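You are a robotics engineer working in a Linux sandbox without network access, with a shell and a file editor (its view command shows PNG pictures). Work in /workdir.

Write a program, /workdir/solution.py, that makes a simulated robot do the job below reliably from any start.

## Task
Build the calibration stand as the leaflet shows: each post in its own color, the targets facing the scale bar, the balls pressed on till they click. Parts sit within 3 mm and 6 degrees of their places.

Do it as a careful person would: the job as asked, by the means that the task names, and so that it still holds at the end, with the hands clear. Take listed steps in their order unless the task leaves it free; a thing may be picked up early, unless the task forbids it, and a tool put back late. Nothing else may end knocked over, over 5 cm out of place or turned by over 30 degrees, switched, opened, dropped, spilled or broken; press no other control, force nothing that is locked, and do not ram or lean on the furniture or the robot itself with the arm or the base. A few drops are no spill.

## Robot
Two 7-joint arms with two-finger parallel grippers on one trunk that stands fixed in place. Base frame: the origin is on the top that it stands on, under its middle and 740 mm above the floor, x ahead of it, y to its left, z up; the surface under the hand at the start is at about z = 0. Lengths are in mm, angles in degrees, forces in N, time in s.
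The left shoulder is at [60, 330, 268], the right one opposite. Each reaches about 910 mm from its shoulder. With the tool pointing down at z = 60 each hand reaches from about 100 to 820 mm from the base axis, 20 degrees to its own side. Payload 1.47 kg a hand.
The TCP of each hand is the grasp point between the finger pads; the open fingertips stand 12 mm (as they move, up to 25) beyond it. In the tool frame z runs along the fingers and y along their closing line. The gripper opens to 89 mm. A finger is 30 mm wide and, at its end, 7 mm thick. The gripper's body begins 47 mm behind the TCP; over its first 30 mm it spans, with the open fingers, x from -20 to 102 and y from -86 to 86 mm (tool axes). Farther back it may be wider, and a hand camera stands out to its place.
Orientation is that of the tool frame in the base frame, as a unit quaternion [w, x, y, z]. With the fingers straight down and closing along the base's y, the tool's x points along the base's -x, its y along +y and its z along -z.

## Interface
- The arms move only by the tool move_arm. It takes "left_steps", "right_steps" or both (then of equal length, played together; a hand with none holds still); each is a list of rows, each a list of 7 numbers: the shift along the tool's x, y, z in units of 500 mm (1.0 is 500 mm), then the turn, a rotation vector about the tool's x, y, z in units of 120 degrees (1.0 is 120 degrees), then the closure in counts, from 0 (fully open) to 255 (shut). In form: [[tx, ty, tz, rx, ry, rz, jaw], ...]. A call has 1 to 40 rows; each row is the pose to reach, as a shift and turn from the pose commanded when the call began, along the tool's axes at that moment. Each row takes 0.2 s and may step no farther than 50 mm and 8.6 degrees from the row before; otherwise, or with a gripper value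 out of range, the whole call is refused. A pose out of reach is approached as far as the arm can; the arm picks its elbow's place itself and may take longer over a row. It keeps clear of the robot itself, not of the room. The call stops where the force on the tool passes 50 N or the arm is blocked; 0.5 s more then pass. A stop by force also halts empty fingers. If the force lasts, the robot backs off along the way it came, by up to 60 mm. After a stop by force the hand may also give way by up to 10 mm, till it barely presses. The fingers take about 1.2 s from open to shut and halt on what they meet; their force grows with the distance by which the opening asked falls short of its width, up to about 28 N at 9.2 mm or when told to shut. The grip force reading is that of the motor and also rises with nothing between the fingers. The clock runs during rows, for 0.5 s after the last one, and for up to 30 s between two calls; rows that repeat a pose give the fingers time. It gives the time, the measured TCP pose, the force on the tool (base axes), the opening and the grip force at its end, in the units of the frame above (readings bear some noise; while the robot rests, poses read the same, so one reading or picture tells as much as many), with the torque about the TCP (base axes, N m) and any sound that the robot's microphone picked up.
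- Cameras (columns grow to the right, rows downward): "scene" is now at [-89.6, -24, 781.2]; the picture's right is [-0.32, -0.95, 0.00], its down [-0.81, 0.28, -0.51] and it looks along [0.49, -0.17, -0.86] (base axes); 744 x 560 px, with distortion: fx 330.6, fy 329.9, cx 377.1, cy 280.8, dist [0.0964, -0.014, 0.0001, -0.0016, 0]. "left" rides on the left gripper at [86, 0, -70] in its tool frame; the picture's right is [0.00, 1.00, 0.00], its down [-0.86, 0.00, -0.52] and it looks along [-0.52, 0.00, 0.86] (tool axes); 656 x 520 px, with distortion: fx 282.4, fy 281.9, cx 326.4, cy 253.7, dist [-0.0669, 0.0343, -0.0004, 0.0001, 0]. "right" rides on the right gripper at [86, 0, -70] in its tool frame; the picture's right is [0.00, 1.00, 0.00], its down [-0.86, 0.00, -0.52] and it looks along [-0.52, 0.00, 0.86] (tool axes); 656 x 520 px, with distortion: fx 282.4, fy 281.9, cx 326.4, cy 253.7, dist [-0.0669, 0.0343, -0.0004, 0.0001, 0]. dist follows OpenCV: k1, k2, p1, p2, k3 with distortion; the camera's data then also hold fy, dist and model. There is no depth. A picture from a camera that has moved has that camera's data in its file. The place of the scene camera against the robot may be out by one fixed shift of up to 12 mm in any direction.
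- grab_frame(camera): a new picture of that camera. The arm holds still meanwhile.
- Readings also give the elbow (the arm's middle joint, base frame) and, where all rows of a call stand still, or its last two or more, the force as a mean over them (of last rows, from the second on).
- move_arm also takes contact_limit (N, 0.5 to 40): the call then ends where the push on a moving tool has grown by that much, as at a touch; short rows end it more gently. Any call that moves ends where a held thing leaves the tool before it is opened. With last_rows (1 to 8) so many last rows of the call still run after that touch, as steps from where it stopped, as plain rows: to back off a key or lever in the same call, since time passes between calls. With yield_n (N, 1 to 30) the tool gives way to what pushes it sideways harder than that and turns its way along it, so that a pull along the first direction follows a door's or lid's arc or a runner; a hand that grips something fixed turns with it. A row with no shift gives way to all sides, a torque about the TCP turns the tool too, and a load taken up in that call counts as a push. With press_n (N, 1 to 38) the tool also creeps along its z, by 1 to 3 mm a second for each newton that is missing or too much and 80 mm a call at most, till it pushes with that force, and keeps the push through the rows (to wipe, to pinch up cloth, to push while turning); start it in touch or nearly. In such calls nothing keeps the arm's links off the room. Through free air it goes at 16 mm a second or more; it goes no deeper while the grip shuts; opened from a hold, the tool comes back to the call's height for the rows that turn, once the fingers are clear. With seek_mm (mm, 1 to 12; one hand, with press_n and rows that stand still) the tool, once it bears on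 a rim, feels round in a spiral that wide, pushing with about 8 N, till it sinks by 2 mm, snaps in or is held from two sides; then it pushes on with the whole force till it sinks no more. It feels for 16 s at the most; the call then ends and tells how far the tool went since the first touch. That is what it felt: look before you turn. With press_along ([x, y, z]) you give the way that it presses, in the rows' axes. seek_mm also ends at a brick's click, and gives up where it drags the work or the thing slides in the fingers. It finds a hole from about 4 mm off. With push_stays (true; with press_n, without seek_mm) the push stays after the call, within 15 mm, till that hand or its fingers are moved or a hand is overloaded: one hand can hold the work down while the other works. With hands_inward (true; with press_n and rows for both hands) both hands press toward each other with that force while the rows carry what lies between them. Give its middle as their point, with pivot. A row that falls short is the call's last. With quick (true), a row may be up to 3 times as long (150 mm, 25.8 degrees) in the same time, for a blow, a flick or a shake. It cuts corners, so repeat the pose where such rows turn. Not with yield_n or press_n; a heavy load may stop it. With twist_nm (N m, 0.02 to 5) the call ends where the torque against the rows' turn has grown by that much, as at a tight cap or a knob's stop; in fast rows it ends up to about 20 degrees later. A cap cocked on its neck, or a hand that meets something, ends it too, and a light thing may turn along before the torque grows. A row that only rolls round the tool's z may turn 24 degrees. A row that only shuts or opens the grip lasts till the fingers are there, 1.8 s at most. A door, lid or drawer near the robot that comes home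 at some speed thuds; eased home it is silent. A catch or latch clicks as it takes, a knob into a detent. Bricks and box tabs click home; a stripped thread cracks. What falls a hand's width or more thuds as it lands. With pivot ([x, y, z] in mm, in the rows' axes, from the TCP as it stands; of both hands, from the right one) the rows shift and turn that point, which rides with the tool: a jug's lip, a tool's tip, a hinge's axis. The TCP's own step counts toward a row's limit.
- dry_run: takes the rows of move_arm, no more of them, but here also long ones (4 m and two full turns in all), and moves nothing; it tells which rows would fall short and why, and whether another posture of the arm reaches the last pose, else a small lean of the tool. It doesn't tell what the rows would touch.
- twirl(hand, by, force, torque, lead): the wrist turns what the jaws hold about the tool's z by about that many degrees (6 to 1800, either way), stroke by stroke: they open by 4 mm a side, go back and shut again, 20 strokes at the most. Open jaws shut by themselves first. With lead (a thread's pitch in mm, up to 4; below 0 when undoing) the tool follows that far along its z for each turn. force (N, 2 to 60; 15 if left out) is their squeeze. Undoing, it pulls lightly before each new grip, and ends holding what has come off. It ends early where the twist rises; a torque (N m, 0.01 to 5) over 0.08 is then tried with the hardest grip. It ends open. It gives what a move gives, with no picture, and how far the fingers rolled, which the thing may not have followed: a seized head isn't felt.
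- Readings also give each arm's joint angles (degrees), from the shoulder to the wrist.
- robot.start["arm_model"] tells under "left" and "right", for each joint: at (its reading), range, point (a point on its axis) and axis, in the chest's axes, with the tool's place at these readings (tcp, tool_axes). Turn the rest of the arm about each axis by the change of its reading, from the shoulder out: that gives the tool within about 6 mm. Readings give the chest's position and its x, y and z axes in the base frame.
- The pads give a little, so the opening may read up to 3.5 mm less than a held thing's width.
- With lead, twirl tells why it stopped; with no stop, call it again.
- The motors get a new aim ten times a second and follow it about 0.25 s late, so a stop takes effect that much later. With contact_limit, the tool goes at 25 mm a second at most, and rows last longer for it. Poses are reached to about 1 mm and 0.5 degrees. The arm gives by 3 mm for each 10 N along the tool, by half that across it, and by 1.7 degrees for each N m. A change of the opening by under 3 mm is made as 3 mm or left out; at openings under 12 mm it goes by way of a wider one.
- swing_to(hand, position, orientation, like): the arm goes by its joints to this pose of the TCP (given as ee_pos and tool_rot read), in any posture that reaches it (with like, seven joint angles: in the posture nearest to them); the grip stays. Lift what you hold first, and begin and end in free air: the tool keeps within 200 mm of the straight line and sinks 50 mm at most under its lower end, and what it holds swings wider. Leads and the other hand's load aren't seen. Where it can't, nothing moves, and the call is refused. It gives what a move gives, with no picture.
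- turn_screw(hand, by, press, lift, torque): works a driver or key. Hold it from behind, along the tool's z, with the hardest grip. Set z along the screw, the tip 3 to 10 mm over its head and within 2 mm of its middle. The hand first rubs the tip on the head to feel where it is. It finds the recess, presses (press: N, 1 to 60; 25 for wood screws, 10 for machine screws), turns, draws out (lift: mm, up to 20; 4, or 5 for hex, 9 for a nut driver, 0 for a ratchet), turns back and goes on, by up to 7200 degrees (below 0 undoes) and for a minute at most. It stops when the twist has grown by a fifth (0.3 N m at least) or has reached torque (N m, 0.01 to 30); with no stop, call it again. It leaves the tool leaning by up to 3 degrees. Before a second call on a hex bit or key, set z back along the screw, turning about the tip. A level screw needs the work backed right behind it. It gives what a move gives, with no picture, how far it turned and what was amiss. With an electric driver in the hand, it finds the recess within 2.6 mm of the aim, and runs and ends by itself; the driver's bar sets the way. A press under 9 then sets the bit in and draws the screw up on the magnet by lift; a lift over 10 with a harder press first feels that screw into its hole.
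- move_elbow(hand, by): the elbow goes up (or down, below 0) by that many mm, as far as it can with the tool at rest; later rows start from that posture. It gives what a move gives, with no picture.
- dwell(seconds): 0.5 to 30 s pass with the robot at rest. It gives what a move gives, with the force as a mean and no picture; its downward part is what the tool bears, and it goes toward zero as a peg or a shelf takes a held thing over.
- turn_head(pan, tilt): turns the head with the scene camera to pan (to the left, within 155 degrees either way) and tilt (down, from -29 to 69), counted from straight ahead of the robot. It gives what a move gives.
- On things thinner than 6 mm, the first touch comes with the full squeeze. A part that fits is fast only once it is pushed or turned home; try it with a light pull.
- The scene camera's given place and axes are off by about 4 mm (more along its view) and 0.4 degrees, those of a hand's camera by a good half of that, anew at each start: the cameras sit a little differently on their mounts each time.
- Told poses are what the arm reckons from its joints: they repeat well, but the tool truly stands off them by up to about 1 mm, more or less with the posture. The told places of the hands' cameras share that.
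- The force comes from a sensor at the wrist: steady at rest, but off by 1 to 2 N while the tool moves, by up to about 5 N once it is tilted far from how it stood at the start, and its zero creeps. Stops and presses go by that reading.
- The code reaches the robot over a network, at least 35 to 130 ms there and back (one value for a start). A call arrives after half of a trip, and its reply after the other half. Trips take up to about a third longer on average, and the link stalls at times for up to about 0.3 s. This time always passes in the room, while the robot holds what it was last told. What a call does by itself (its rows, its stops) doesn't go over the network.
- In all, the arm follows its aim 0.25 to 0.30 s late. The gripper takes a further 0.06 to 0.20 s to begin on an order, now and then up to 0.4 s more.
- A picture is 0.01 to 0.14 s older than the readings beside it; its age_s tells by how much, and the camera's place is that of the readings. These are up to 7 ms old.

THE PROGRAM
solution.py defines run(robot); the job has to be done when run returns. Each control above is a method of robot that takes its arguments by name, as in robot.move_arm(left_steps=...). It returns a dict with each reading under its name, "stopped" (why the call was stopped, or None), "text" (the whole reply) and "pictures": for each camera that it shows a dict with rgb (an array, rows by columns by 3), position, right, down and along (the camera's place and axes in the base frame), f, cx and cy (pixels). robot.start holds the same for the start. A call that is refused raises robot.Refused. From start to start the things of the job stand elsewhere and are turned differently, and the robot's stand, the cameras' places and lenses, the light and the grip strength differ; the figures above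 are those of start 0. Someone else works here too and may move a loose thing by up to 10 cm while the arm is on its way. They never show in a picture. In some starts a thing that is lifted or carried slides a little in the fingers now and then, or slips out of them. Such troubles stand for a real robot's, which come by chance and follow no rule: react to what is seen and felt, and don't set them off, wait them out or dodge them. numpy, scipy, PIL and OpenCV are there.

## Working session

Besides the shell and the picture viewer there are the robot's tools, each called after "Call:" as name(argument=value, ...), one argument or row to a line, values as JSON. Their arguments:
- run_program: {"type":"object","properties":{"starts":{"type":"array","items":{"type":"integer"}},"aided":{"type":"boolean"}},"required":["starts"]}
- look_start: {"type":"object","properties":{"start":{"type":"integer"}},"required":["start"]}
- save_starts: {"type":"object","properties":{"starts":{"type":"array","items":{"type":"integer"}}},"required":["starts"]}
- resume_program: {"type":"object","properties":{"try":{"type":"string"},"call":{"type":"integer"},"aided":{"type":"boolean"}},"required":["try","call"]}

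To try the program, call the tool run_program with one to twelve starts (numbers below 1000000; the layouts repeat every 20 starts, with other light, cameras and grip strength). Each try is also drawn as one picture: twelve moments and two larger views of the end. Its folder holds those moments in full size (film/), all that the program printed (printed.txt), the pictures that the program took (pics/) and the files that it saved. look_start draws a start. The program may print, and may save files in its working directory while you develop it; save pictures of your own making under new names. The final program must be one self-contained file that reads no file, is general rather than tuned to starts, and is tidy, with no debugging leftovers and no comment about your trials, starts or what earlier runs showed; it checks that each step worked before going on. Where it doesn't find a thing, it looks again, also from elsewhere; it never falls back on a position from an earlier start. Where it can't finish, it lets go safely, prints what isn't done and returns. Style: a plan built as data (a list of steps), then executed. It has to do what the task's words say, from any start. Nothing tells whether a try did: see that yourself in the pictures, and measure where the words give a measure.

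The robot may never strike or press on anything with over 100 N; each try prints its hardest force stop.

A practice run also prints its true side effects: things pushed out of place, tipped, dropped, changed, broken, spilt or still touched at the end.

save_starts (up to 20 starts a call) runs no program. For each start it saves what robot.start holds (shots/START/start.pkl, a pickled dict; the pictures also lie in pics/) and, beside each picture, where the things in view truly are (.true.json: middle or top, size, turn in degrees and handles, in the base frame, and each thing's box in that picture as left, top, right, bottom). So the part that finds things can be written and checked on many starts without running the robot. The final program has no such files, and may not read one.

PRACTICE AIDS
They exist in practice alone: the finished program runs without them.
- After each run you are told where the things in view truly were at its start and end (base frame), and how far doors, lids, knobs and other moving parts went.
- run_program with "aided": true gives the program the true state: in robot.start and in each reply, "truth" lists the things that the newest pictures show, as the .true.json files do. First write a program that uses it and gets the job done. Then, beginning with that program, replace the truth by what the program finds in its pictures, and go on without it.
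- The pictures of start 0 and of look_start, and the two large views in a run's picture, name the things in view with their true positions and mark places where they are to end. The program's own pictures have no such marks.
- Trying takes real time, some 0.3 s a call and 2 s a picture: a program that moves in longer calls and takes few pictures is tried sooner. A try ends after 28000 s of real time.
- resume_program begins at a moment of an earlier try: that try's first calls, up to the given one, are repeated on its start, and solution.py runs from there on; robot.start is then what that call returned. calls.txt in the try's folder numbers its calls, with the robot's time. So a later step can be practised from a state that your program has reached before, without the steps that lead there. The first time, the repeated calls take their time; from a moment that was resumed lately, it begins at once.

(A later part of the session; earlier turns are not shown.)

View /workdir/v/m8.png

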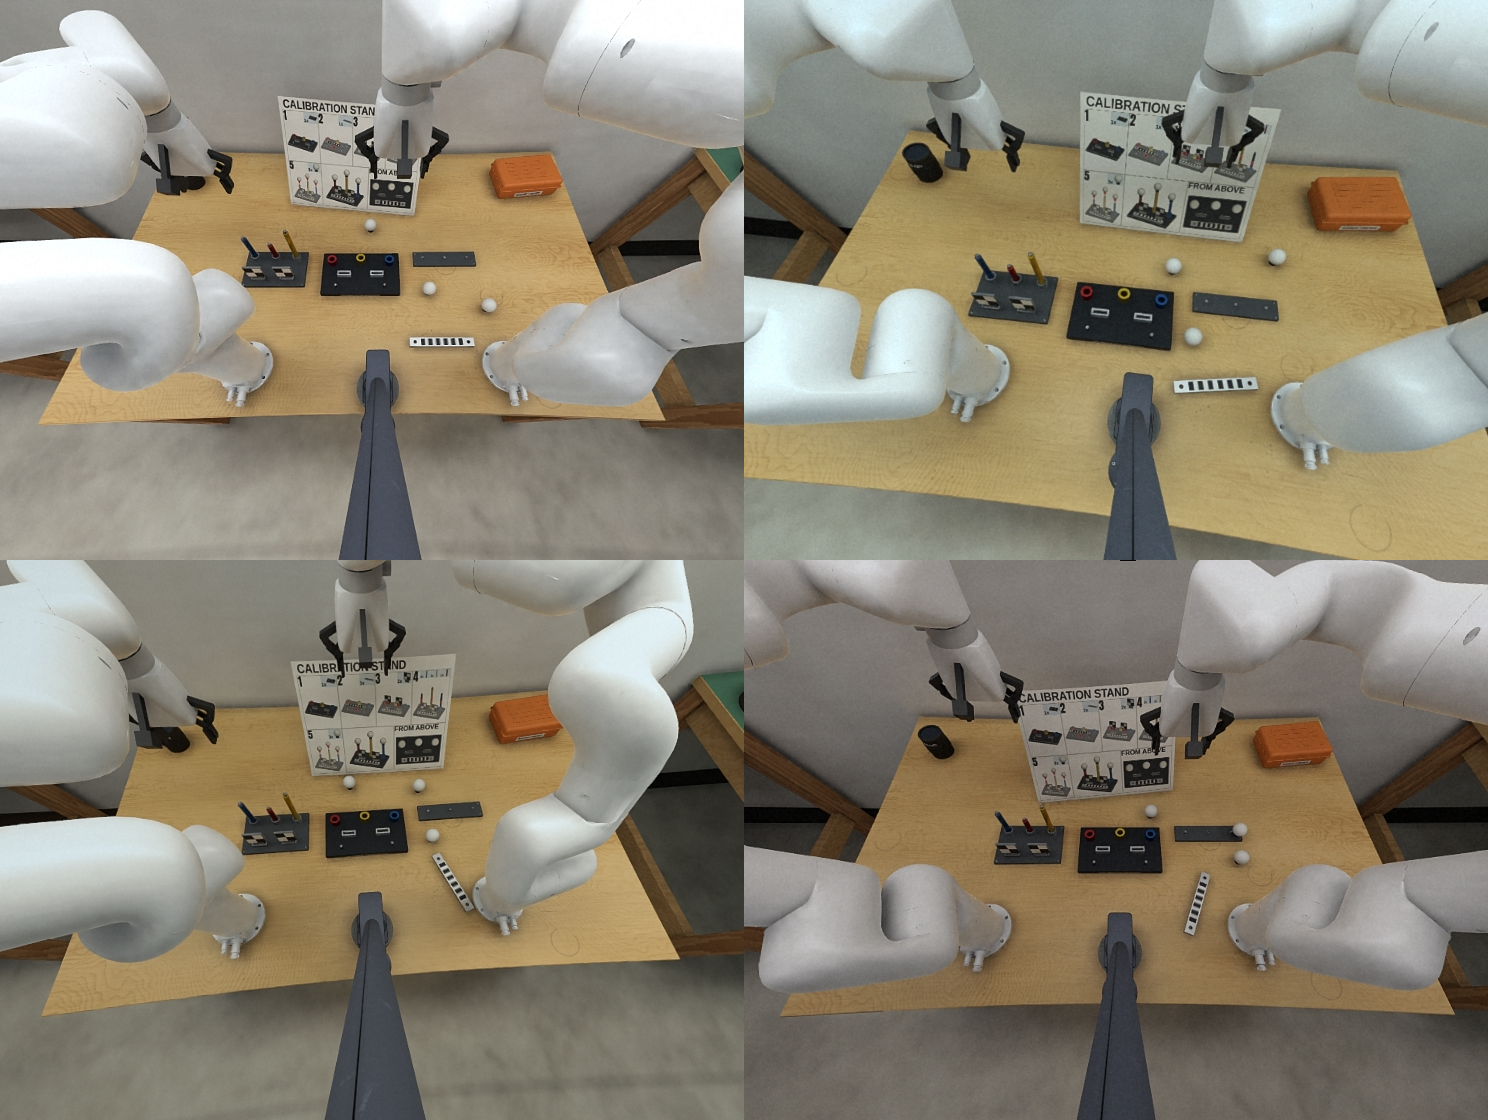

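```bash
cd /workdir; mkdir -p dev; cat > dev/base0.py <<'EOF'
import numpy as np, cv2, pickle
from scipy.spatial.transform import Rotation as Rot

def quatR(q): return Rot.from_quat([q[1],q[2],q[3],q[0]]).as_matrix()
DOWN=np.array([[-1.,0,0],[0,1,0],[0,0,-1]])
def Rz(a): return Rot.from_euler('z',a,degrees=True).as_matrix()
def Ry(a): return Rot.from_euler('y',a,degrees=True).as_matrix()
def Rx(a): return Rot.from_euler('x',a,degrees=True).as_matrix()
def tool(yaw=0,pitch=0): return Rz(yaw)@Ry(-pitch)@DOWN
CAMP=np.array([86,0,-70.]); CAMA=np.array([-.517,0,.856])
class Arm:
    def __init__(s,robot,name):
        s.r=robot; s.n=name; s.jaw=0; s.read(robot.start); s.cp=s.p.copy(); s.cR=s.R.copy()
    def read(s,o):
        s.o=o; s.p=np.array(o[s.n+'_ee_pos']); s.R=quatR(o[s.n+'_tool_rot']); s.F=np.array(o[s.n+'_force']); s.op=o[s.n+'_opening']
    def go(s,p,R=None,jaw=None,step=40,astep=8,hold=0,**kw):
        R=s.cR if R is None else R
        if jaw is not None: s.jaw=jaw
        p=np.array(p,float)
        d=s.cR.T@(p-s.cp); w=Rot.from_matrix(s.cR.T@R).as_rotvec(degrees=True)
        n=int(max(1,np.ceil(np.linalg.norm(d)/step),np.ceil(np.linalg.norm(w)/astep)))
        rows=[[*(d*k/n/500),*(w*k/n/120),s.jaw] for k in list(range(1,n+1))+[n]*hold]
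        o=s.r.move_arm(**{s.n+'_steps':[[float(v) for v in r] for r in rows]},**kw)
        s.read(o)
        if o['stopped'] or np.linalg.norm(s.p-p)>5: s.cp=s.p.copy(); s.cR=s.R.copy()
        else: s.cp=p; s.cR=R
        print(s.n,'t',o['time'],'to',p.round(1),'at',s.p,'F',s.F,'op',s.op,'stop',o['stopped'],'J',o[s.n+'_joint angles'],list(o.get('pictures',{})))
        return o
    def look(s,at,dist,yaw=0,pitch=0,name=None):
        R=tool(yaw,pitch); p=np.array(at,float)-dist*(R@CAMA)-R@CAMP
        s.go(p,R); return s.snap(name)
    def snap(s,name=None):
        o=s.r.grab_frame(camera=s.n)
        if name: pickle.dump(o,open(name+'.pkl','wb'))
        return o
EOF
cat dev/base0.py - > solution.py <<'EOF'
def run(robot):
    L=Arm(robot,'left'); R=Arm(robot,'right')
    T={t['name']:t for t in robot.start['truth']} if isinstance(robot.start['truth'],list) else robot.start['truth']
    print(T)
    c=np.array([639,-266,0.]); M=Rz(7)
    def leaf(u,v): # u to right, v up the sheet
        return c+M@np.array([-96+v*.454,-u,v*.891])
    R.look(leaf(0,150),260,7,32,'leaf0')
    o=R.o; print(o['text'])
    for k,(u,v) in enumerate([(-100,190),(100,190),(100,75),(0,75),(-120,75)]):
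        R.look(leaf(u,v),165,7,32 if v>100 else 25,'leaf%d'%(k+1))
    R.go([380,-250,280],tool())
    L.go([400,300,300],tool())
    R.look([325,-150,20],200,0,-10,'plate0')
    R.look([325,-150,20],190,0,15,'plate1')
    R.look([329,-564,6],170,90,-10,'bar0')
    R.look([231,-416,24],150,90,15,'ball0')
    R.go([380,-400,280],tool())
    L.look([345,105,40],220,0,15,'rack0')
    L.look([345,105,40],230,-70,10,'rack1')
    L.look([345,105,40],230,0,-25,'rack2')
EOF
```

```text
(no output)
```

Call:
run_program(
  starts=[0],
  aided=true,
)

```text
start 0: the program ran to its end; ended at 28 s after 29 calls; force stops 0; side effects: none; picture: runs/002_start0/film.png
truly, at the start (base frame, mm): blue post middle [380.0, 165.0, 64.0], turned -90.0 degrees; red post middle [380.0, 105.0, 49.0], turned -90.0 degrees; yellow post middle [380.0, 45.0, 79.0], turned -90.0 degrees; checkered target middle [310.0, 145.0, 43.0], turned -90.0 degrees; checkered target middle [310.0, 65.0, 43.0], turned -90.0 degrees; scale bar middle [329.0, -564.0, 6.0], turned 11.0 degrees; white ball middle [468.0, -217.0, 24.0], turned 122.0 degrees; white ball middle [231.0, -416.0, 24.0], turned -72.0 degrees; white ball middle [200.0, -216.0, 24.0], turned 55.0 degrees; leaflet middle [639.0, -266.0, 133.0], turned -83.0 degrees; calibration plate middle [325.0, -150.0, 20.0], turned -90.0 degrees
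truly, at the end (base frame, mm): blue post middle [380.0, 165.0, 64.0], turned -90.0 degrees; red post middle [380.0, 105.0, 49.0], turned -90.0 degrees; yellow post middle [380.0, 45.0, 79.0], turned -90.0 degrees; checkered target middle [310.0, 145.0, 43.0], turned -90.0 degrees; checkered target middle [310.0, 65.0, 43.0], turned -90.0 degrees; scale bar middle [329.0, -564.0, 6.0], turned 11.0 degrees; white ball middle [468.0, -217.0, 24.0], turned 122.0 degrees; white ball middle [231.0, -416.0, 24.0], turned -72.0 degrees; white ball middle [200.0, -216.0, 24.0], turned 55.0 degrees; calibration plate middle [325.0, -150.0, 20.0], turned -90.0 degrees; leaflet middle [639.0, -266.0, 133.0], turned -83.0 degrees
.9]
right joints allow a turn about the tool's z of: [360.0, -40.0]
chest position: [0.0, 0.2, 268.0]
chest axes: [[1.0, 0.0, 0.0], [0.0, 1.0, 0.0], [0.0, 0.0, 1.0]]
head pan, tilt: [-18.8, 59.2]
right t 3.1 to [ 580.3 -172.5  230.1] at [ 581.  -171.6  230.9] F [ 0.  -0.1  0.3] op 88.8 stop None J [109.3, -38.0, -82.0, 126.4, -71.1, 45.6, -121.2] []
right t 4.7 to [ 604.6 -371.   230.1] at [ 604.4 -370.4  230.3] F [-0.3 -0.6  0. ] op 88.8 stop None J [87.3, -52.1, -81.6, 126.2, -71.6, 46.0, -146.9] []
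right t 6.0 to [ 560.4 -376.4  131.7] at [ 559.9 -375.9  131.3] F [ 0.2 -0.2  0.1] op 88.8 stop None J [87.0, -51.8, -91.5, 134.1, -77.6, 42.0, -143.4] []
right t 7.2 to [ 548.3 -277.1  131.7] at [ 547.5 -277.   131.7] F [-0.1 -0.4 -0.1] op 88.8 stop None J [97.4, -47.2, -89.5, 136.6, -80.0, 42.9, -127.4] []
right t 8.5 to [ 533.6 -158.   131.7] at [ 532.9 -157.9  131.9] F [-0.2 -0.2  0. ] op 88.8 stop None J [117.2, -42.3, -91.8, 133.5, -79.8, 45.8, -111.0] []
right t 10.4 to [ 380. -250.  280.] at [ 379.3 -249.9  280. ] F [-0.3 -0.2 -0.3] op 88.8 stop None J [87.2, -55.6, -49.7, 132.3, -38.8, 90.8, -127.1] []
left t 12.4 to [400. 300. 300.] at [399.8 301.  299.9] F [ 0.1 -0.1  0.1] op 88.8 stop None J [32.9, -29.6, -22.3, 130.4, -10.9, 77.5, -164.3] []
right t 14.0 to [ 325.4 -150.   122.7] at [ 325.1 -150.5  122.7] F [-0.2 -0.4  0. ] op 88.8 stop None J [106.2, -43.7, -72.3, 145.7, -38.5, 65.5, -116.2] []
right t 15.4 to [ 289.2 -150.   106.3] at [ 289.1 -149.5  106.9] F [-0.3 -0.2  0. ] op 88.8 stop None J [88.4, -45.1, -50.6, 167.0, -61.2, 51.8, -92.6] []
right t 17.8 to [ 329.  -552.7   80.7] at [ 309.1 -357.    93.1] F [-0.1 -0.3 -0.1] op 88.8 stop None J [66.9, -110.3, -71.7, 166.7, -82.4, 112.3, -175.7] []
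right t 18.6 to [ 231.  -423.    82.6] at [ 308.5 -356.9   93.3] F [ 0.   0.  -0.1] op 88.8 stop None J [68.7, -115.7, -71.5, 166.8, -84.0, 117.5, -175.0] []
right t 20.5 to [ 380. -400.  280.] at [ 380.2 -398.9  280.4] F [-0.1 -0.2 -0.1] op 88.8 stop None J [84.4, -80.6, -49.0, 129.4, -54.5, 113.6, -135.6] []
left t 22.5 to [287.6 105.  147.1] at [286.8 105.3 147.2] F [ 0.1 -0.1  0.3] op 88.8 stop None J [41.9, -30.6, 9.3, 162.3, -10.9, 39.2, -121.8] []
left t 25.1 to [326.4 156.2 159.2] at [326.3 156.  158.3] F [-0.3  0.   0.2] op 88.8 stop None J [96.9, -67.6, -62.5, 154.9, -57.0, 70.5, -175.2] []
left t 27.7 to [368.8 105.  168.9] at [368.6 105.5 169.6] F [-0.1 -0.2 -0.2] op 88.8 stop None J [131.5, -37.9, -91.3, 119.8, -20.5, 80.2, -126.4] []
```

```bash
cd /workdir; ls runs/002_start0 runs/002_start0/pics; head -c 2500 runs/002_start0/printed.txt | tail -c 1300; cat runs/002_start0/calls.txt | head -8; ls; python3 -c "
import pickle,cv2,numpy as np,glob
def L(n): 
    f=glob.glob(f'runs/002_start0/**/{n}.pkl',recursive=True)[0]
    return list(pickle.load(open(f,'rb'))['pictures'].values())[0]['rgb'][::-1,::-1,::-1]
cv2.imwrite('v/a.png',np.vstack([np.hstack([L('leaf1'),L('leaf2')]),np.hstack([L('leaf5'),L('leaf3')])]))
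cv2.imwrite('v/b.png',np.vstack([np.hstack([L('plate0'),L('plate1')]),np.hstack([L('rack0'),L('rack1')])]))
"
```

```text
runs/002_start0:
ball0.pkl
bar0.pkl
calls.txt
film
film.png
leaf0.pkl
leaf1.pkl
leaf2.pkl
leaf3.pkl
leaf4.pkl
leaf5.pkl
pics
plate0.pkl
plate1.pkl
printed.txt
rack0.pkl
rack1.pkl
rack2.pkl
solution.py

runs/002_start0/pics:
000_left.json
000_left.png
000_right.json
000_right.png
000_scene.json
000_scene.png
002_right.json
002_right.png
004_right.json
004_right.png
006_right.json
006_right.png
009_right.json
009_right.png
011_right.json
011_right.png
013_right.json
013_right.png
018_right.json
018_right.png
020_right.json
020_right.png
023_right.json
023_right.png
025_right.json
025_right.png
028_left.json
028_left.png
031_left.json
031_left.png
033_left.json
033_left.png
ot_top_z': [0.0, 40.0]}}
right t 1.6 to [ 490.3 -284.3  237.4] at [ 490.2 -284.7  237.6] F [-0.4 -0.3  0.2] op 88.8 stop None J [73.9, -56.9, -60.3, 147.0, -72.1, 52.8, -131.9] []
time: 1.6
left_ee_pos: [380.0, 96.7, 329.5]
left_tool_rot: [0.0, 0.0, 1.0, 0.0]
left_force: [-0.1, -0.2, -0.1]
left_wrist_torque: [0.02, -0.01, 0.0]
left_opening: 88.8
left_grip_force: 0.1
left_joint angles: [43.1, -16.2, -6.0, 116.9, -1.7, 79.3, -142.3]
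left_elbow: [41.0, 356.0, 564.0]
right_ee_pos: [490.2, -284.7, 237.6]
right_tool_rot: [0.273, -0.061, 0.96, 0.018]
right_force: [-0.4, -0.3, 0.2]
right_wrist_torque: [0.02, -0.03, 0.04]
right_opening: 88.8
right_grip_force: 0.1
right_joint angles: [73.9, -56.9, -60.3, 147.0, -72.1, 52.8, -131.9]
right_elbow: [39.8, -565.0, 449.9]
right joints allow a turn about the tool's z of: [360.0, -40.0]
chest position: [0.0, 0.2, 268.0]
chest axes: [[1.0, 0.0, 0.0], [0.0, 1.0, 0.0], [0.0, 0.0, 1.0]]
head pan, tilt: [-18.8, 59.2]
right t 3.1 to [ 580.3 -172.5  230.1] at [ 581.  -171.6  230.9] F [ 0.  -0.1  0.3] op 88.8 stop None J [109.3, -38.0, -82.0, 126.4, -71.1, 45.6, -121.2] []
right t 4.7 to [ 604.6 -371.   230.1] at [ 604.4 -370.4  230.3] F [-0.3 -0.6  0. ] op 88.8 stop None J [87.3, -52.1, -81.6, 126.2, -71.6, 46.0, -146.9] []
right t 6.0 to [ 560.4 -376.4 1 1.6 s move_arm
2 1.7 s grab_frame
3 3.1 s move_arm
4 3.1 s grab_frame
5 4.7 s move_arm
6 4.8 s grab_frame
7 6.0 s move_arm
8 6.0 s grab_frame
dev
pics
runs
shots
solution.py
start0
v
```

View /workdir/v/a.png

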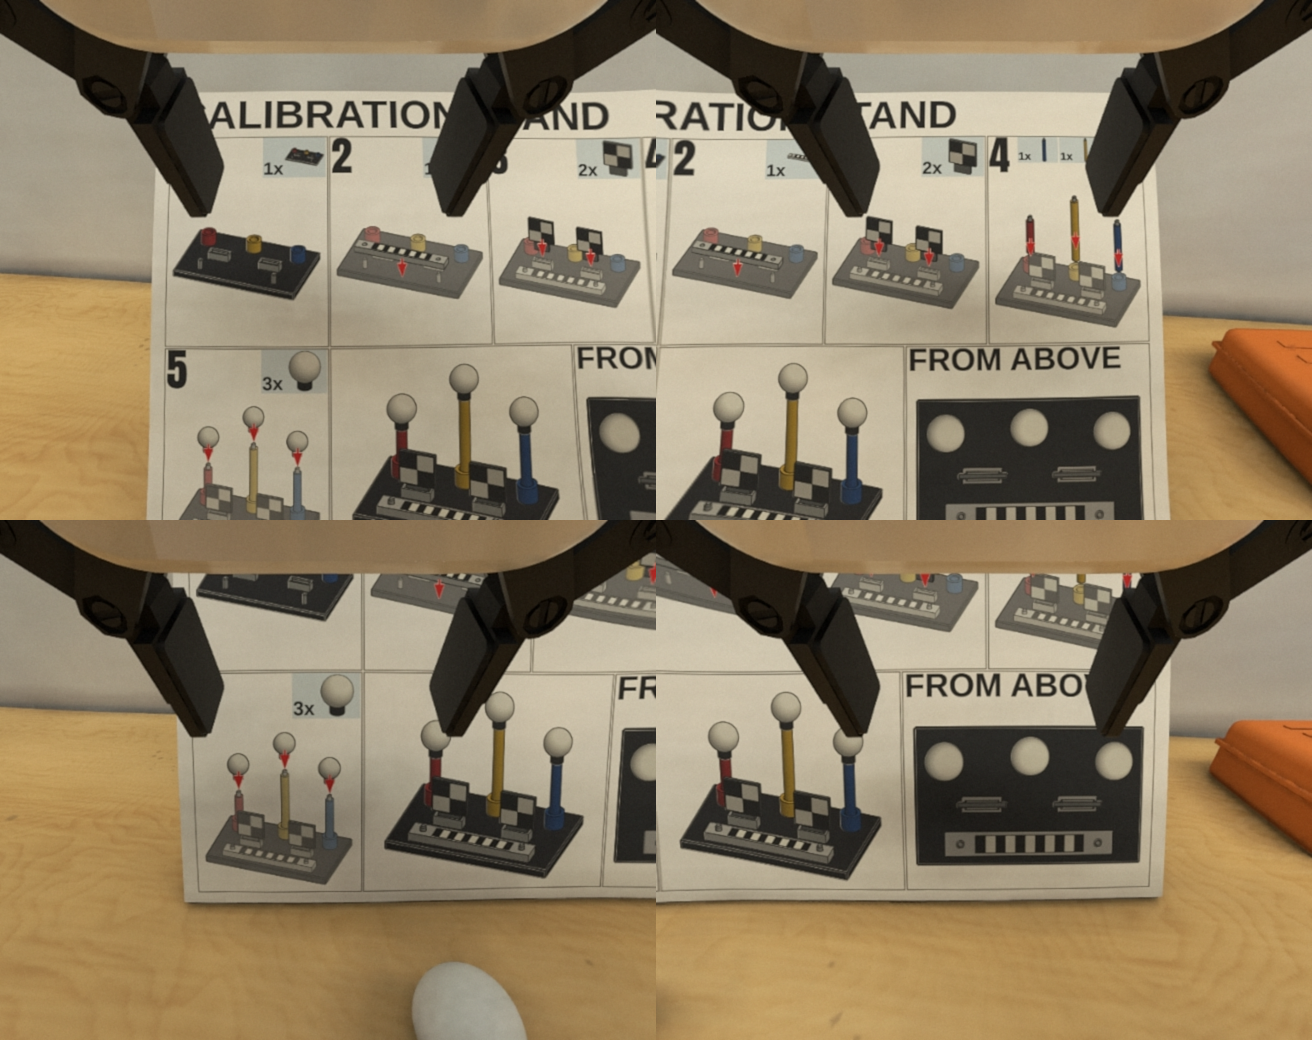

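View /workdir/v/b.png

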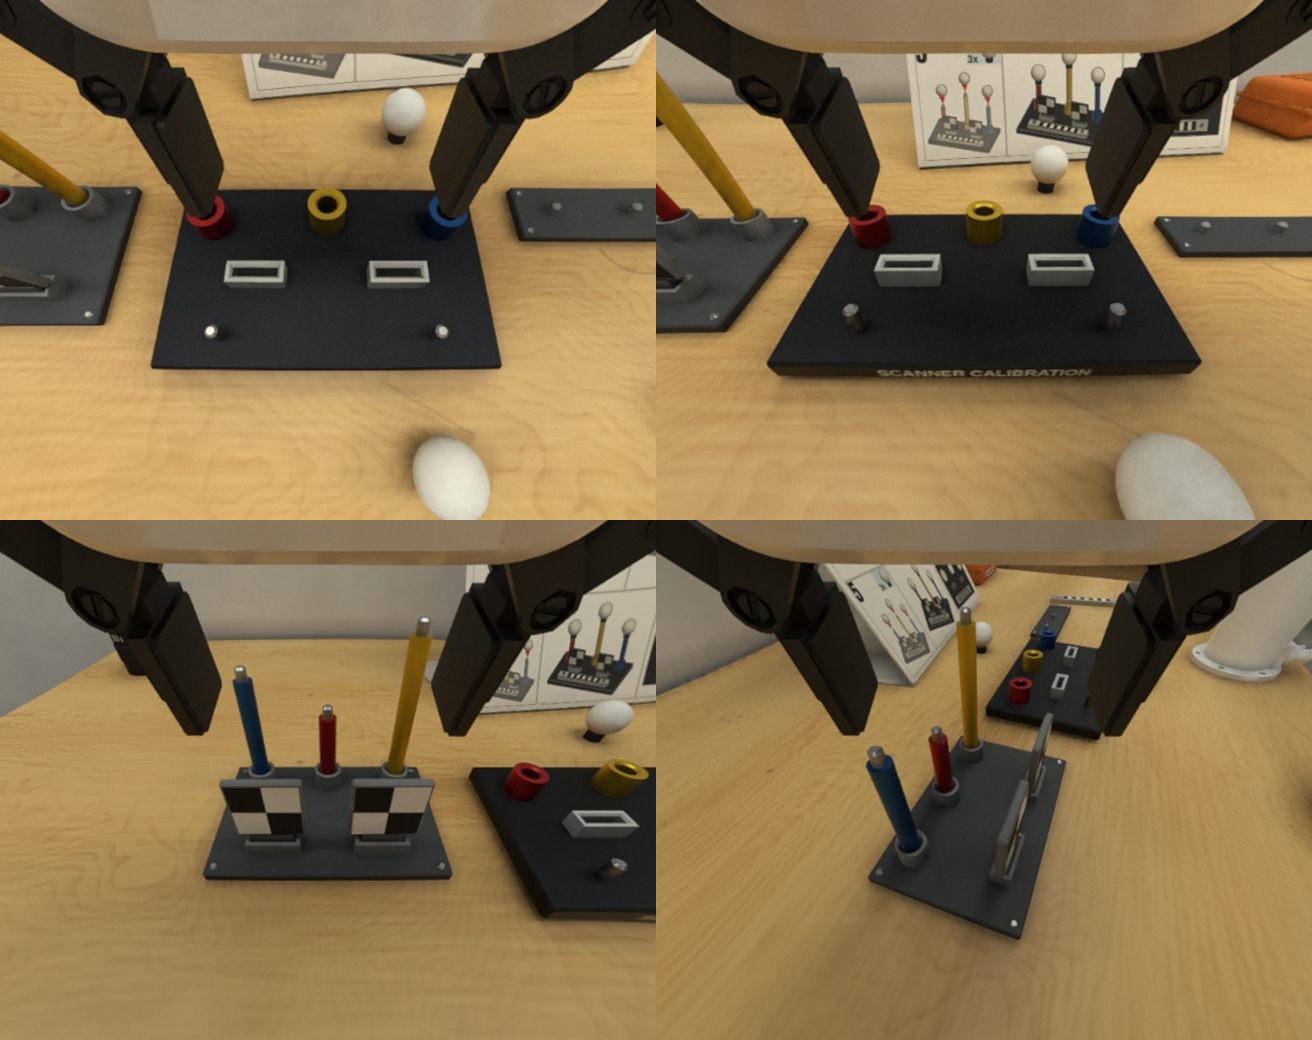

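```bash
cd /workdir; cat > dev/vt.py <<'EOF'
import pickle,cv2,numpy as np,glob,json
def load(run,n):
    o=pickle.load(open(f'/workdir/runs/{run}/{n}.pkl','rb')); return list(o['pictures'].values())[0],o
def crop(img,x0,y0,x1,y1,s,gamma=1.0,grid=10,flip=False):
    c=img[y0:y1,x0:x1,::-1]
    c=(255*(c/255.)**gamma).astype(np.uint8)
    c=cv2.resize(c,None,fx=s,fy=s,interpolation=cv2.INTER_CUBIC)
    if grid:
        for x in range((x0//grid+1)*grid,x1,grid):
            X=int((x-x0+.5)*s); cv2.line(c,(X,0),(X,6),(0,255,0),1)
            if x%(2*grid)==0: cv2.putText(c,str(x),(X-12,18),0,.4,(0,255,0),1)
        for y in range((y0//grid+1)*grid,y1,grid):
            Y=int((y-y0+.5)*s); cv2.line(c,(0,Y),(6,Y),(0,255,0),1)
            if y%(2*grid)==0: cv2.putText(c,str(y),(8,Y+4),0,.4,(0,255,0),1)
    return c
EOF
python3 -c "
import sys; sys.path.insert(0,'dev')
from vt import *
p,o=load('002_start0','plate1'); a=crop(p['rgb'][::-1,::-1],180,190,480,340,4,.6,0)
p,o=load('002_start0','rack0'); b=crop(p['rgb'][::-1,::-1],180,180,480,370,4,.6,0)
cv2.imwrite('v/a.png',np.vstack([a,b]))
p,o=load('002_start0','bar0'); q,o=load('002_start0','rack2')
cv2.imwrite('v/b.png',np.hstack([p['rgb'][::-1,::-1,::-1],q['rgb'][::-1,::-1,::-1]]))
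"
```

```text
(no output)
```

View /workdir/v/a.png

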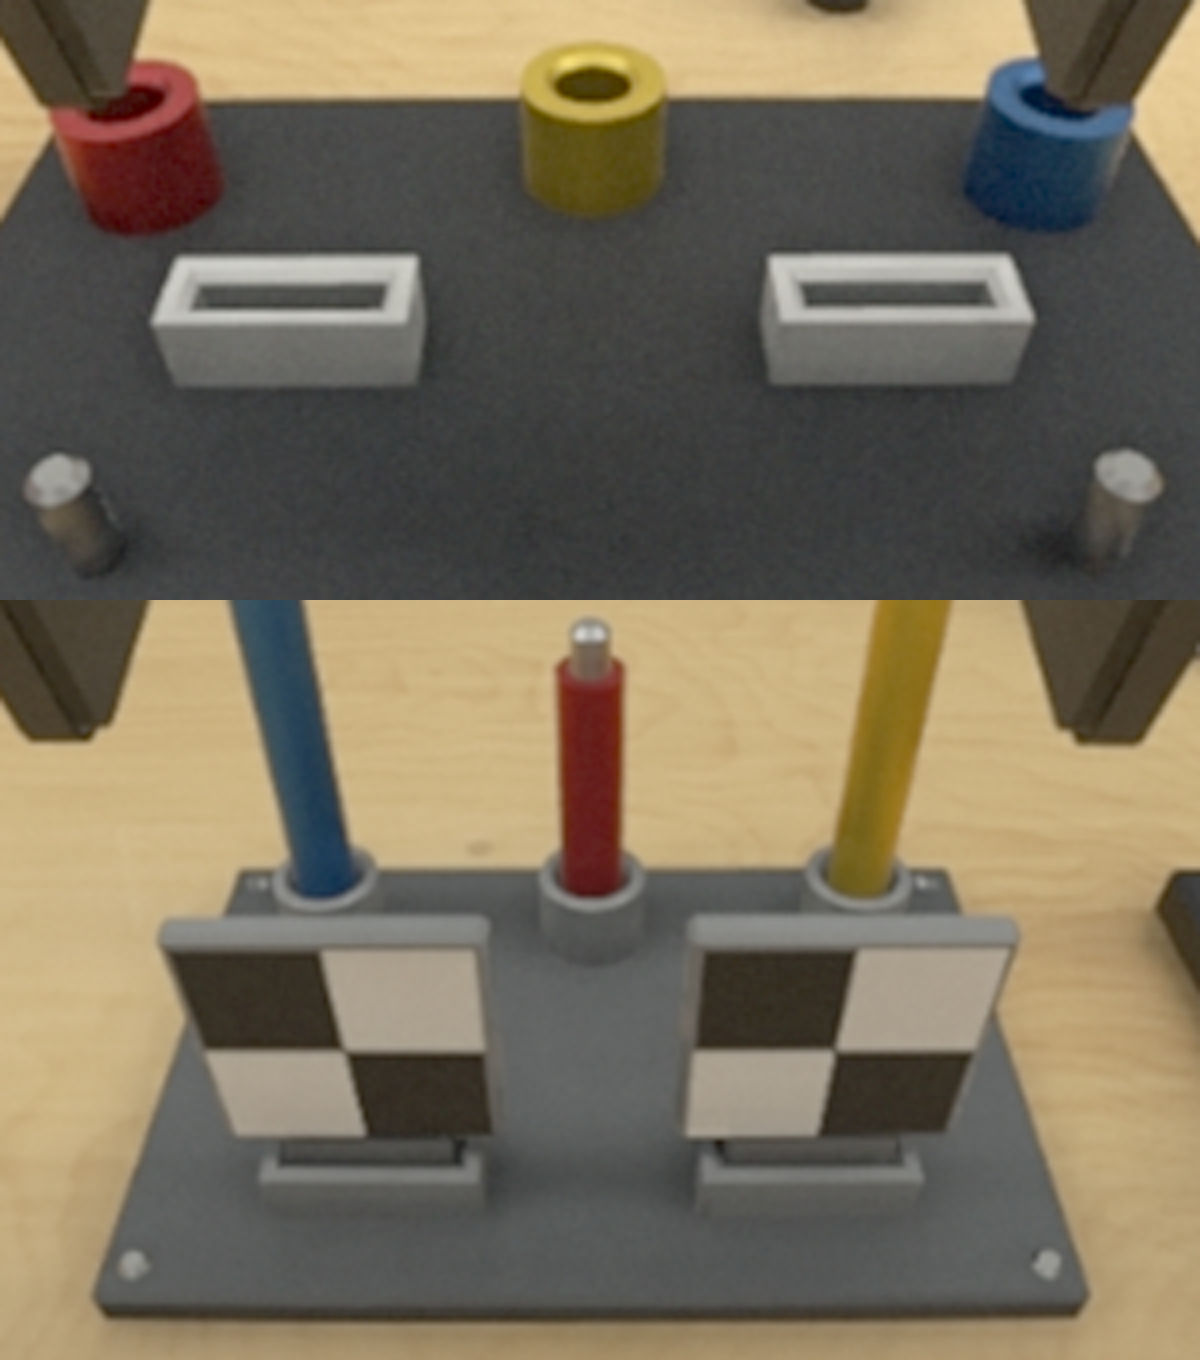

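View /workdir/v/b.png

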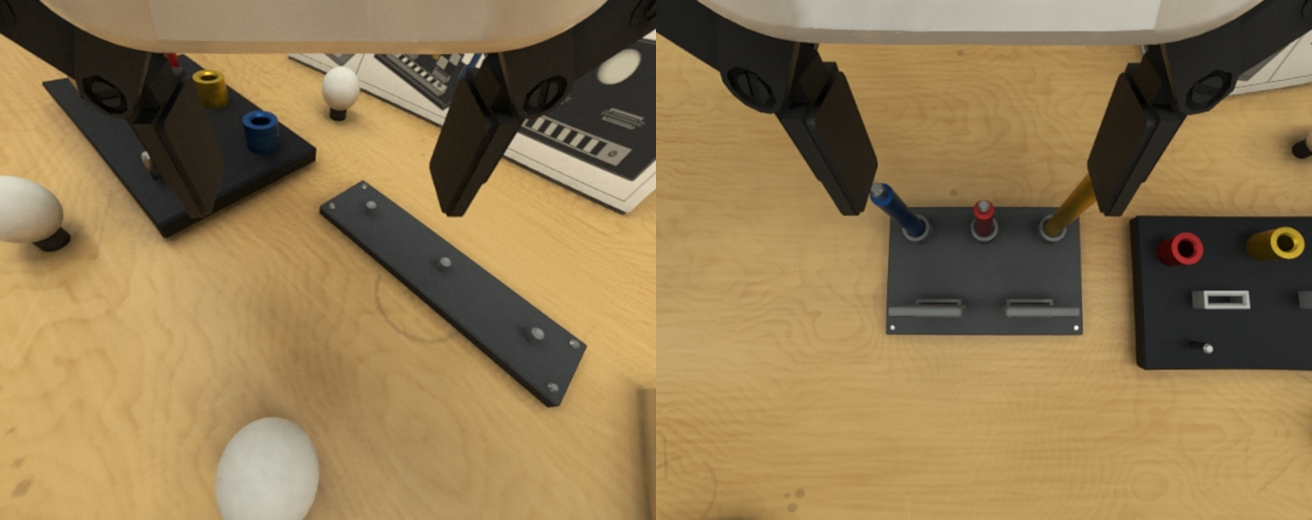

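```bash
cd /workdir; cat > dev/kin0.py <<'EOF'
import numpy as np,pickle,glob
from scipy.spatial.transform import Rotation as Rot
st=pickle.load(open('/workdir/shots/0/start.pkl','rb'))
def rot(a,t): return Rot.from_rotvec(np.array(a)/np.linalg.norm(a)*np.radians(t)).as_matrix()
def fk(m,q):
    R=np.eye(3);t=np.zeros(3);pts=[];ax=[]
    for i in range(7):
        p=np.array(m['point'][i]);a=np.array(m['axis'][i])
        pts.append(R@p+t);ax.append(R@a)
        Q=rot(a,q[i]-m['at'][i]); t=t+R@(p-Q@p); R=R@Q
    return R@np.array(m['tcp'])+t+[0,0,268],R@np.array(m['tool_axes']).T,np.array(pts)+[0,0,268],np.array(ax)
np.set_printoptions(precision=2,suppress=True,linewidth=150)
if __name__=='__main__':
  for h in ('left','right'):
    m=st['arm_model'][h]
    p,R,pts,ax=fk(m,np.zeros(7)); print(h,p,'\n',R,'\n',np.hstack([pts,ax]))
    for f in glob.glob('/workdir/runs/002_start0/*.pkl')[:6]:
        o=pickle.load(open(f,'rb'))
        if h+'_joint angles' not in o: print(o.keys()); break
        p,R,_,_=fk(m,o[h+'_joint angles']); print(p-o[h+'_ee_pos'])
EOF
python3 dev/kin0.py
```

```text
left [ -40.91  329.96 1150.38] 
 [[-1.  0.  0.]
 [-0. -1. -0.]
 [ 0. -0.  1.]] 
 [[  60.    330.    268.      0.      0.     -1.  ]
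 [  60.    330.    268.     -0.      1.      0.  ]
 [  60.02  330.04  561.04    0.      0.     -1.  ]
 [ 112.51  329.95  561.07   -0.      1.      0.  ]
 [  35.07  330.    903.61   -0.      0.     -1.  ]
 [  35.07  330.    903.61    0.      1.      0.  ]
 [ -40.89  329.96 1000.58   -0.      0.     -1.  ]]
dict_keys(['stopped', 'text', 'taken', 'truth', 'pictures'])
right [ -41.1  -330.02 1150.28] 
 [[-1.  0. -0.]
 [-0. -1. -0.]
 [-0. -0.  1.]] 
 [[  60.   -330.    268.      0.      0.      1.  ]
 [  60.   -330.    268.     -0.      1.      0.  ]
 [  59.96 -330.05  561.02   -0.      0.      1.  ]
 [ 112.44 -329.97  561.04   -0.      1.     -0.  ]
 [  34.95 -330.    903.53   -0.      0.      1.  ]
 [  34.95 -330.    903.53   -0.      1.     -0.  ]
 [ -41.09 -330.02 1000.48   -0.     -0.      1.  ]]
dict_keys(['stopped', 'text', 'taken', 'truth', 'pictures'])
```

```bash
cd /workdir; cat dev/base0.py - > solution.py <<'EOF'
def dry(a,p,R,tag):
    d=a.cR.T@(np.array(p)-a.cp); w=Rot.from_matrix(a.cR.T@R).as_rotvec(degrees=True)
    try:
        o=a.r.dry_run(**{a.n+'_steps':[[float(v) for v in [*(d/500),*(w/120),a.jaw]]]})
        print(tag,a.n,p,'->',{k:v for k,v in o.items() if k!='truth'})
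    except a.r.Refused as e: print(tag,'refused',e)
def swing(a,p,R,**kw):
    q=Rot.from_matrix(R).as_quat(); 
    try:
        o=a.r.swing_to(hand=a.n,position=[float(v) for v in p],orientation=[float(v) for v in (q[3],q[0],q[1],q[2])],**kw)
        a.read(o); a.cp=np.array(p,float); a.cR=R
        print('swing',a.n,o['time'],p,a.p,o[a.n+'_joint angles'],o['stopped'])
    except a.r.Refused as e: print('swing refused',e)
def run(robot):
    L=Arm(robot,'left'); R=Arm(robot,'right')
    dry(R,[350,-330,100],tool(),'easy')
    dry(R,[172,-332,8],tool(90),'bar90')
    dry(R,[172,-332,8],tool(-90),'bar-90')
    dry(R,[172,-272,8],tool(90,-30),'bar90 tilt')
    dry(R,[172,-272,8],tool(-90,30),'bar-90 tilt')
    dry(L,[172,-332,8],tool(-90),'bar-90')
    dry(L,[172,-282,8],tool(-90,30),'bar-90 tilt')
    dry(R,[97,22,29],tool(90),'ball pole')
    dry(R,[97,22,29],tool(180),'ball pole')
    dry(L,[210,315,65],tool(0),'target near')
    dry(L,[210,395,65],tool(0),'target near')
    dry(L,[210,315,65],tool(0,-15),'target near')
    dry(R,[210,395,65],tool(0),'target near')
    swing(R,[329,-564,200],tool(11))
    R.look([329,-564,6],170,11,-10,'bar0')
    print(R.o['text'])
    swing(R,[300,-450,200],tool(180))
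    print(R.o['text'])
    swing(R,[300,-450,200],tool(-90))
    swing(R,[300,-450,200],tool(90))
    swing(R,[100,-100,250],tool(180))
    R.snap('pole')
    o=robot.grab_frame(camera='scene'); print(o['text'])
EOF
```

```text
(no output)
```

Call:
run_program(
  starts=[0],
)

```text
start 0: the program ran to its end; ended at 17 s after 22 calls; force stops 0; side effects: none; picture: runs/003_start0/film.png
truly, at the start (base frame, mm): blue post middle [380.0, 165.0, 64.0], turned -90.0 degrees; red post middle [380.0, 105.0, 49.0], turned -90.0 degrees; yellow post middle [380.0, 45.0, 79.0], turned -90.0 degrees; checkered target middle [310.0, 145.0, 43.0], turned -90.0 degrees; checkered target middle [310.0, 65.0, 43.0], turned -90.0 degrees; scale bar middle [329.0, -564.0, 6.0], turned 11.0 degrees; white ball middle [468.0, -217.0, 24.0], turned 122.0 degrees; white ball middle [231.0, -416.0, 24.0], turned -72.0 degrees; white ball middle [200.0, -216.0, 24.0], turned 55.0 degrees; leaflet middle [639.0, -266.0, 133.0], turned -83.0 degrees; calibration plate middle [325.0, -150.0, 20.0], turned -90.0 degrees
truly, at the end (base frame, mm): blue post middle [380.0, 165.0, 64.0], turned -90.0 degrees; red post middle [380.0, 105.0, 49.0], turned -90.0 degrees; yellow post middle [380.0, 45.0, 79.0], turned -90.0 degrees; checkered target middle [310.0, 145.0, 43.0], turned -90.0 degrees; checkered target middle [310.0, 65.0, 43.0], turned -90.0 degrees; scale bar middle [329.0, -564.0, 6.0], turned 11.0 degrees; white ball middle [468.0, -217.0, 24.0], turned 122.0 degrees; white ball middle [200.0, -216.0, 24.0], turned 55.0 degrees; calibration plate middle [325.0, -150.0, 20.0], turned -90.0 degrees
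w 1 (row 1: the arm would meet the other arm; short by 407.0 mm and 0.0 degrees; no clear posture reaches the last pose from here)', 'right hand would fall short': 'row 1 (row 1: the arm would meet the other arm; short by 407.0 mm and 0.0 degrees; no clear posture reaches the last pose from here)', 'pictures': {}}
swing right 5.8 [329, -564, 200] [ 329.3 -564.4  199.8] [-114.6, -49.0, 61.6, 138.6, 43.2, 75.1, 91.6] None
right t 7.0 to [ 340.  -561.9   80.7] at [ 339.6 -561.8   80.8] F [-0.3  0.   0.3] op 88.8 stop None J [-126.6, -49.7, 89.0, 139.8, 48.9, 61.8, 95.8] []
time: 7.0
left_ee_pos: [380.0, 96.8, 329.5]
left_tool_rot: [0.0, 0.0, 1.0, 0.0]
left_force: [0.0, 0.2, -0.1]
left_wrist_torque: [-0.03, 0.01, 0.0]
left_opening: 88.8
left_grip_force: 0.1
left_joint angles: [43.1, -16.2, -6.0, 116.9, -1.7, 79.3, -142.3]
left_elbow: [41.0, 356.0, 564.0]
right_ee_pos: [339.6, -561.8, 80.8]
right_tool_rot: [-0.09, -0.093, 0.992, -0.006]
right_force: [-0.3, 0.0, 0.3]
right_wrist_torque: [-0.01, -0.05, 0.01]
right_opening: 88.8
right_grip_force: 0.2
right_joint angles: [-126.6, -49.7, 89.0, 139.8, 48.9, 61.8, 95.8]
right_elbow: [234.9, -183.0, 458.0]
right joints allow a turn about the tool's z of: [90.0, -310.0]
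chest position: [0.0, 0.2, 268.0]
chest axes: [[1.0, 0.0, 0.0], [0.0, 1.0, 0.0], [0.0, 0.0, 1.0]]
head pan, tilt: [-18.8, 59.2]
swing right 10.1 [300, -450, 200] [ 299.7 -449.7  200. ] [-17.7, -40.8, -8.0, 155.9, -5.7, 64.8, -21.5] None
time: 10.1
left_ee_pos: [380.0, 96.7, 329.5]
left_tool_rot: [0.0, 0.0, 1.0, 0.0]
left_force: [0.0, 0.0, -0.1]
left_wrist_torque: [0.0, 0.0, 0.0]
left_opening: 88.8
left_grip_force: 0.0
left_joint angles: [43.1, -16.2, -6.0, 116.8, -1.7, 79.3, -142.3]
left_elbow: [41.0, 356.0, 564.0]
right_ee_pos: [299.7, -449.7, 200.0]
right_tool_rot: [-0.001, 1.0, 0.002, -0.001]
right_force: [0.1, -0.2, -0.2]
right_wrist_torque: [0.02, 0.02, 0.0]
right_opening: 88.8
right_grip_force: 0.0
right_joint angles: [-17.7, -40.8, -8.0, 155.9, -5.7, 64.8, -21.5]
right_elbow: [-86.9, -291.1, 523.9]
chest position: [0.0, 0.2, 268.0]
chest axes: [[1.0, 0.0, 0.0], [0.0, 1.0, 0.0], [0.0, 0.0, 1.0]]
head pan, tilt: [-18.8, 59.2]
swing right 12.1 [300, -450, 200] [ 300.1 -450.   200.1] [27.0, -57.8, -44.1, 153.4, -36.9, 78.2, -81.7] None
swing right 15.0 [300, -450, 200] [ 300.  -449.8  199.8] [-77.9, -55.9, 42.7, 153.5, 35.2, 76.8, 30.2] None
swing right 17.3 [100, -100, 250] [ 99.6 -99.7 249.3] [-2.1, -87.6, 41.8, 147.0, 45.7, 111.9, 20.9] None
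taken
```

```bash
cd /workdir; head -14 runs/003_start0/printed.txt | sed -e "s/'right hand would.*//; s/'left hand would.*//" | cut -c1-520; python3 -c "
import sys; sys.path.insert(0,'dev')
from vt import *
p,o=load('003_start0','bar0'); q,o=load('003_start0','pole')
import glob
s=cv2.imread(sorted(glob.glob('runs/003_start0/pics/*scene.png'))[-1])
cv2.imwrite('v/b.png',np.hstack([p['rgb'][::-1,::-1,::-1],q['rgb'][::-1,::-1,::-1]]))
"
```

```text
easy right [350, -330, 100] -> {'stopped': None, 'text': 'every row is in reach', 'every row is in reach': '', 'pictures': {}}
bar90 right [172, -332, 8] -> {'stopped': None, 'text': 
bar-90 right [172, -332, 8] -> {'stopped': None, 'text': 
bar90 tilt right [172, -272, 8] -> {'stopped': None, 'text': 'every row is in reach', 'every row is in reach': '', 'pictures': {}}
bar-90 tilt right [172, -272, 8] -> {'stopped': None, 'text': 'every row is in reach', 'every row is in reach': '', 'pictures': {}}
bar-90 left [172, -332, 8] -> {'stopped': None, 'text': "left hand would fall short: row 1 (row 1: the arm would meet the robot's body; short by 87.0 mm and 14.0 degrees; no clear posture reaches the last pose from here)", 
bar-90 tilt left [172, -282, 8] -> {'stopped': None, 'text': "left hand would fall short: row 1 (row 1: the arm would meet the robot's body; short by 14.0 mm and 2.0 degrees; no clear posture reaches the last pose from here; it does with the tool turned by [-30.0, 0.0, 0.0] degrees about the base axes)", 
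ball pole right [97, 22, 29] -> {'stopped': None, 'text': "right hand would fall short: row 1 (row 1: the arm would meet the robot's body; short by 27.0 mm and 5.0 degrees; no clear posture reaches the last pose from here)", 
ball pole right [97, 22, 29] -> {'stopped': None, 'text': 'every row is in reach', 'every row is in reach': '', 'pictures': {}}
target near left [210, 315, 65] -> {'stopped': None, 'text': "left hand would fall short: row 1 (row 1: the arm would meet the robot's body; short by 48.0 mm and 0.0 degrees; no clear posture reaches the last pose from here; it does with the tool turned by [-21.0, 21.0, 0.0] degrees about the base axes)", 
target near left [210, 395, 65] -> {'stopped': None, 'text': "left hand would fall short: row 1 (row 1: the arm would meet the robot's body; short by 72.0 mm and 0.0 degrees; no clear posture reaches the last pose from here; it does with the tool turned by [-15.0, 0.0, 0.0] degrees about the base axes)", 
target near left [210, 315, 65] -> {'stopped': None, 'text': "left hand would fall short: row 1 (row 1: the arm would meet the robot's body; short by 3.0 mm and 0.0 degrees; no clear posture reaches the last pose from here; it does with the tool turned by [-10.0, 11.0, 3.0] degrees about the base axes)", 
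target near right [210, 395, 65] -> {'stopped': None, 'text': 
swing right 5.8 [329, -564, 200] [ 329.3 -564.4  199.8] [-114.6, -49.0, 61.6, 138.6, 43.2, 75.1, 91.6] None
```

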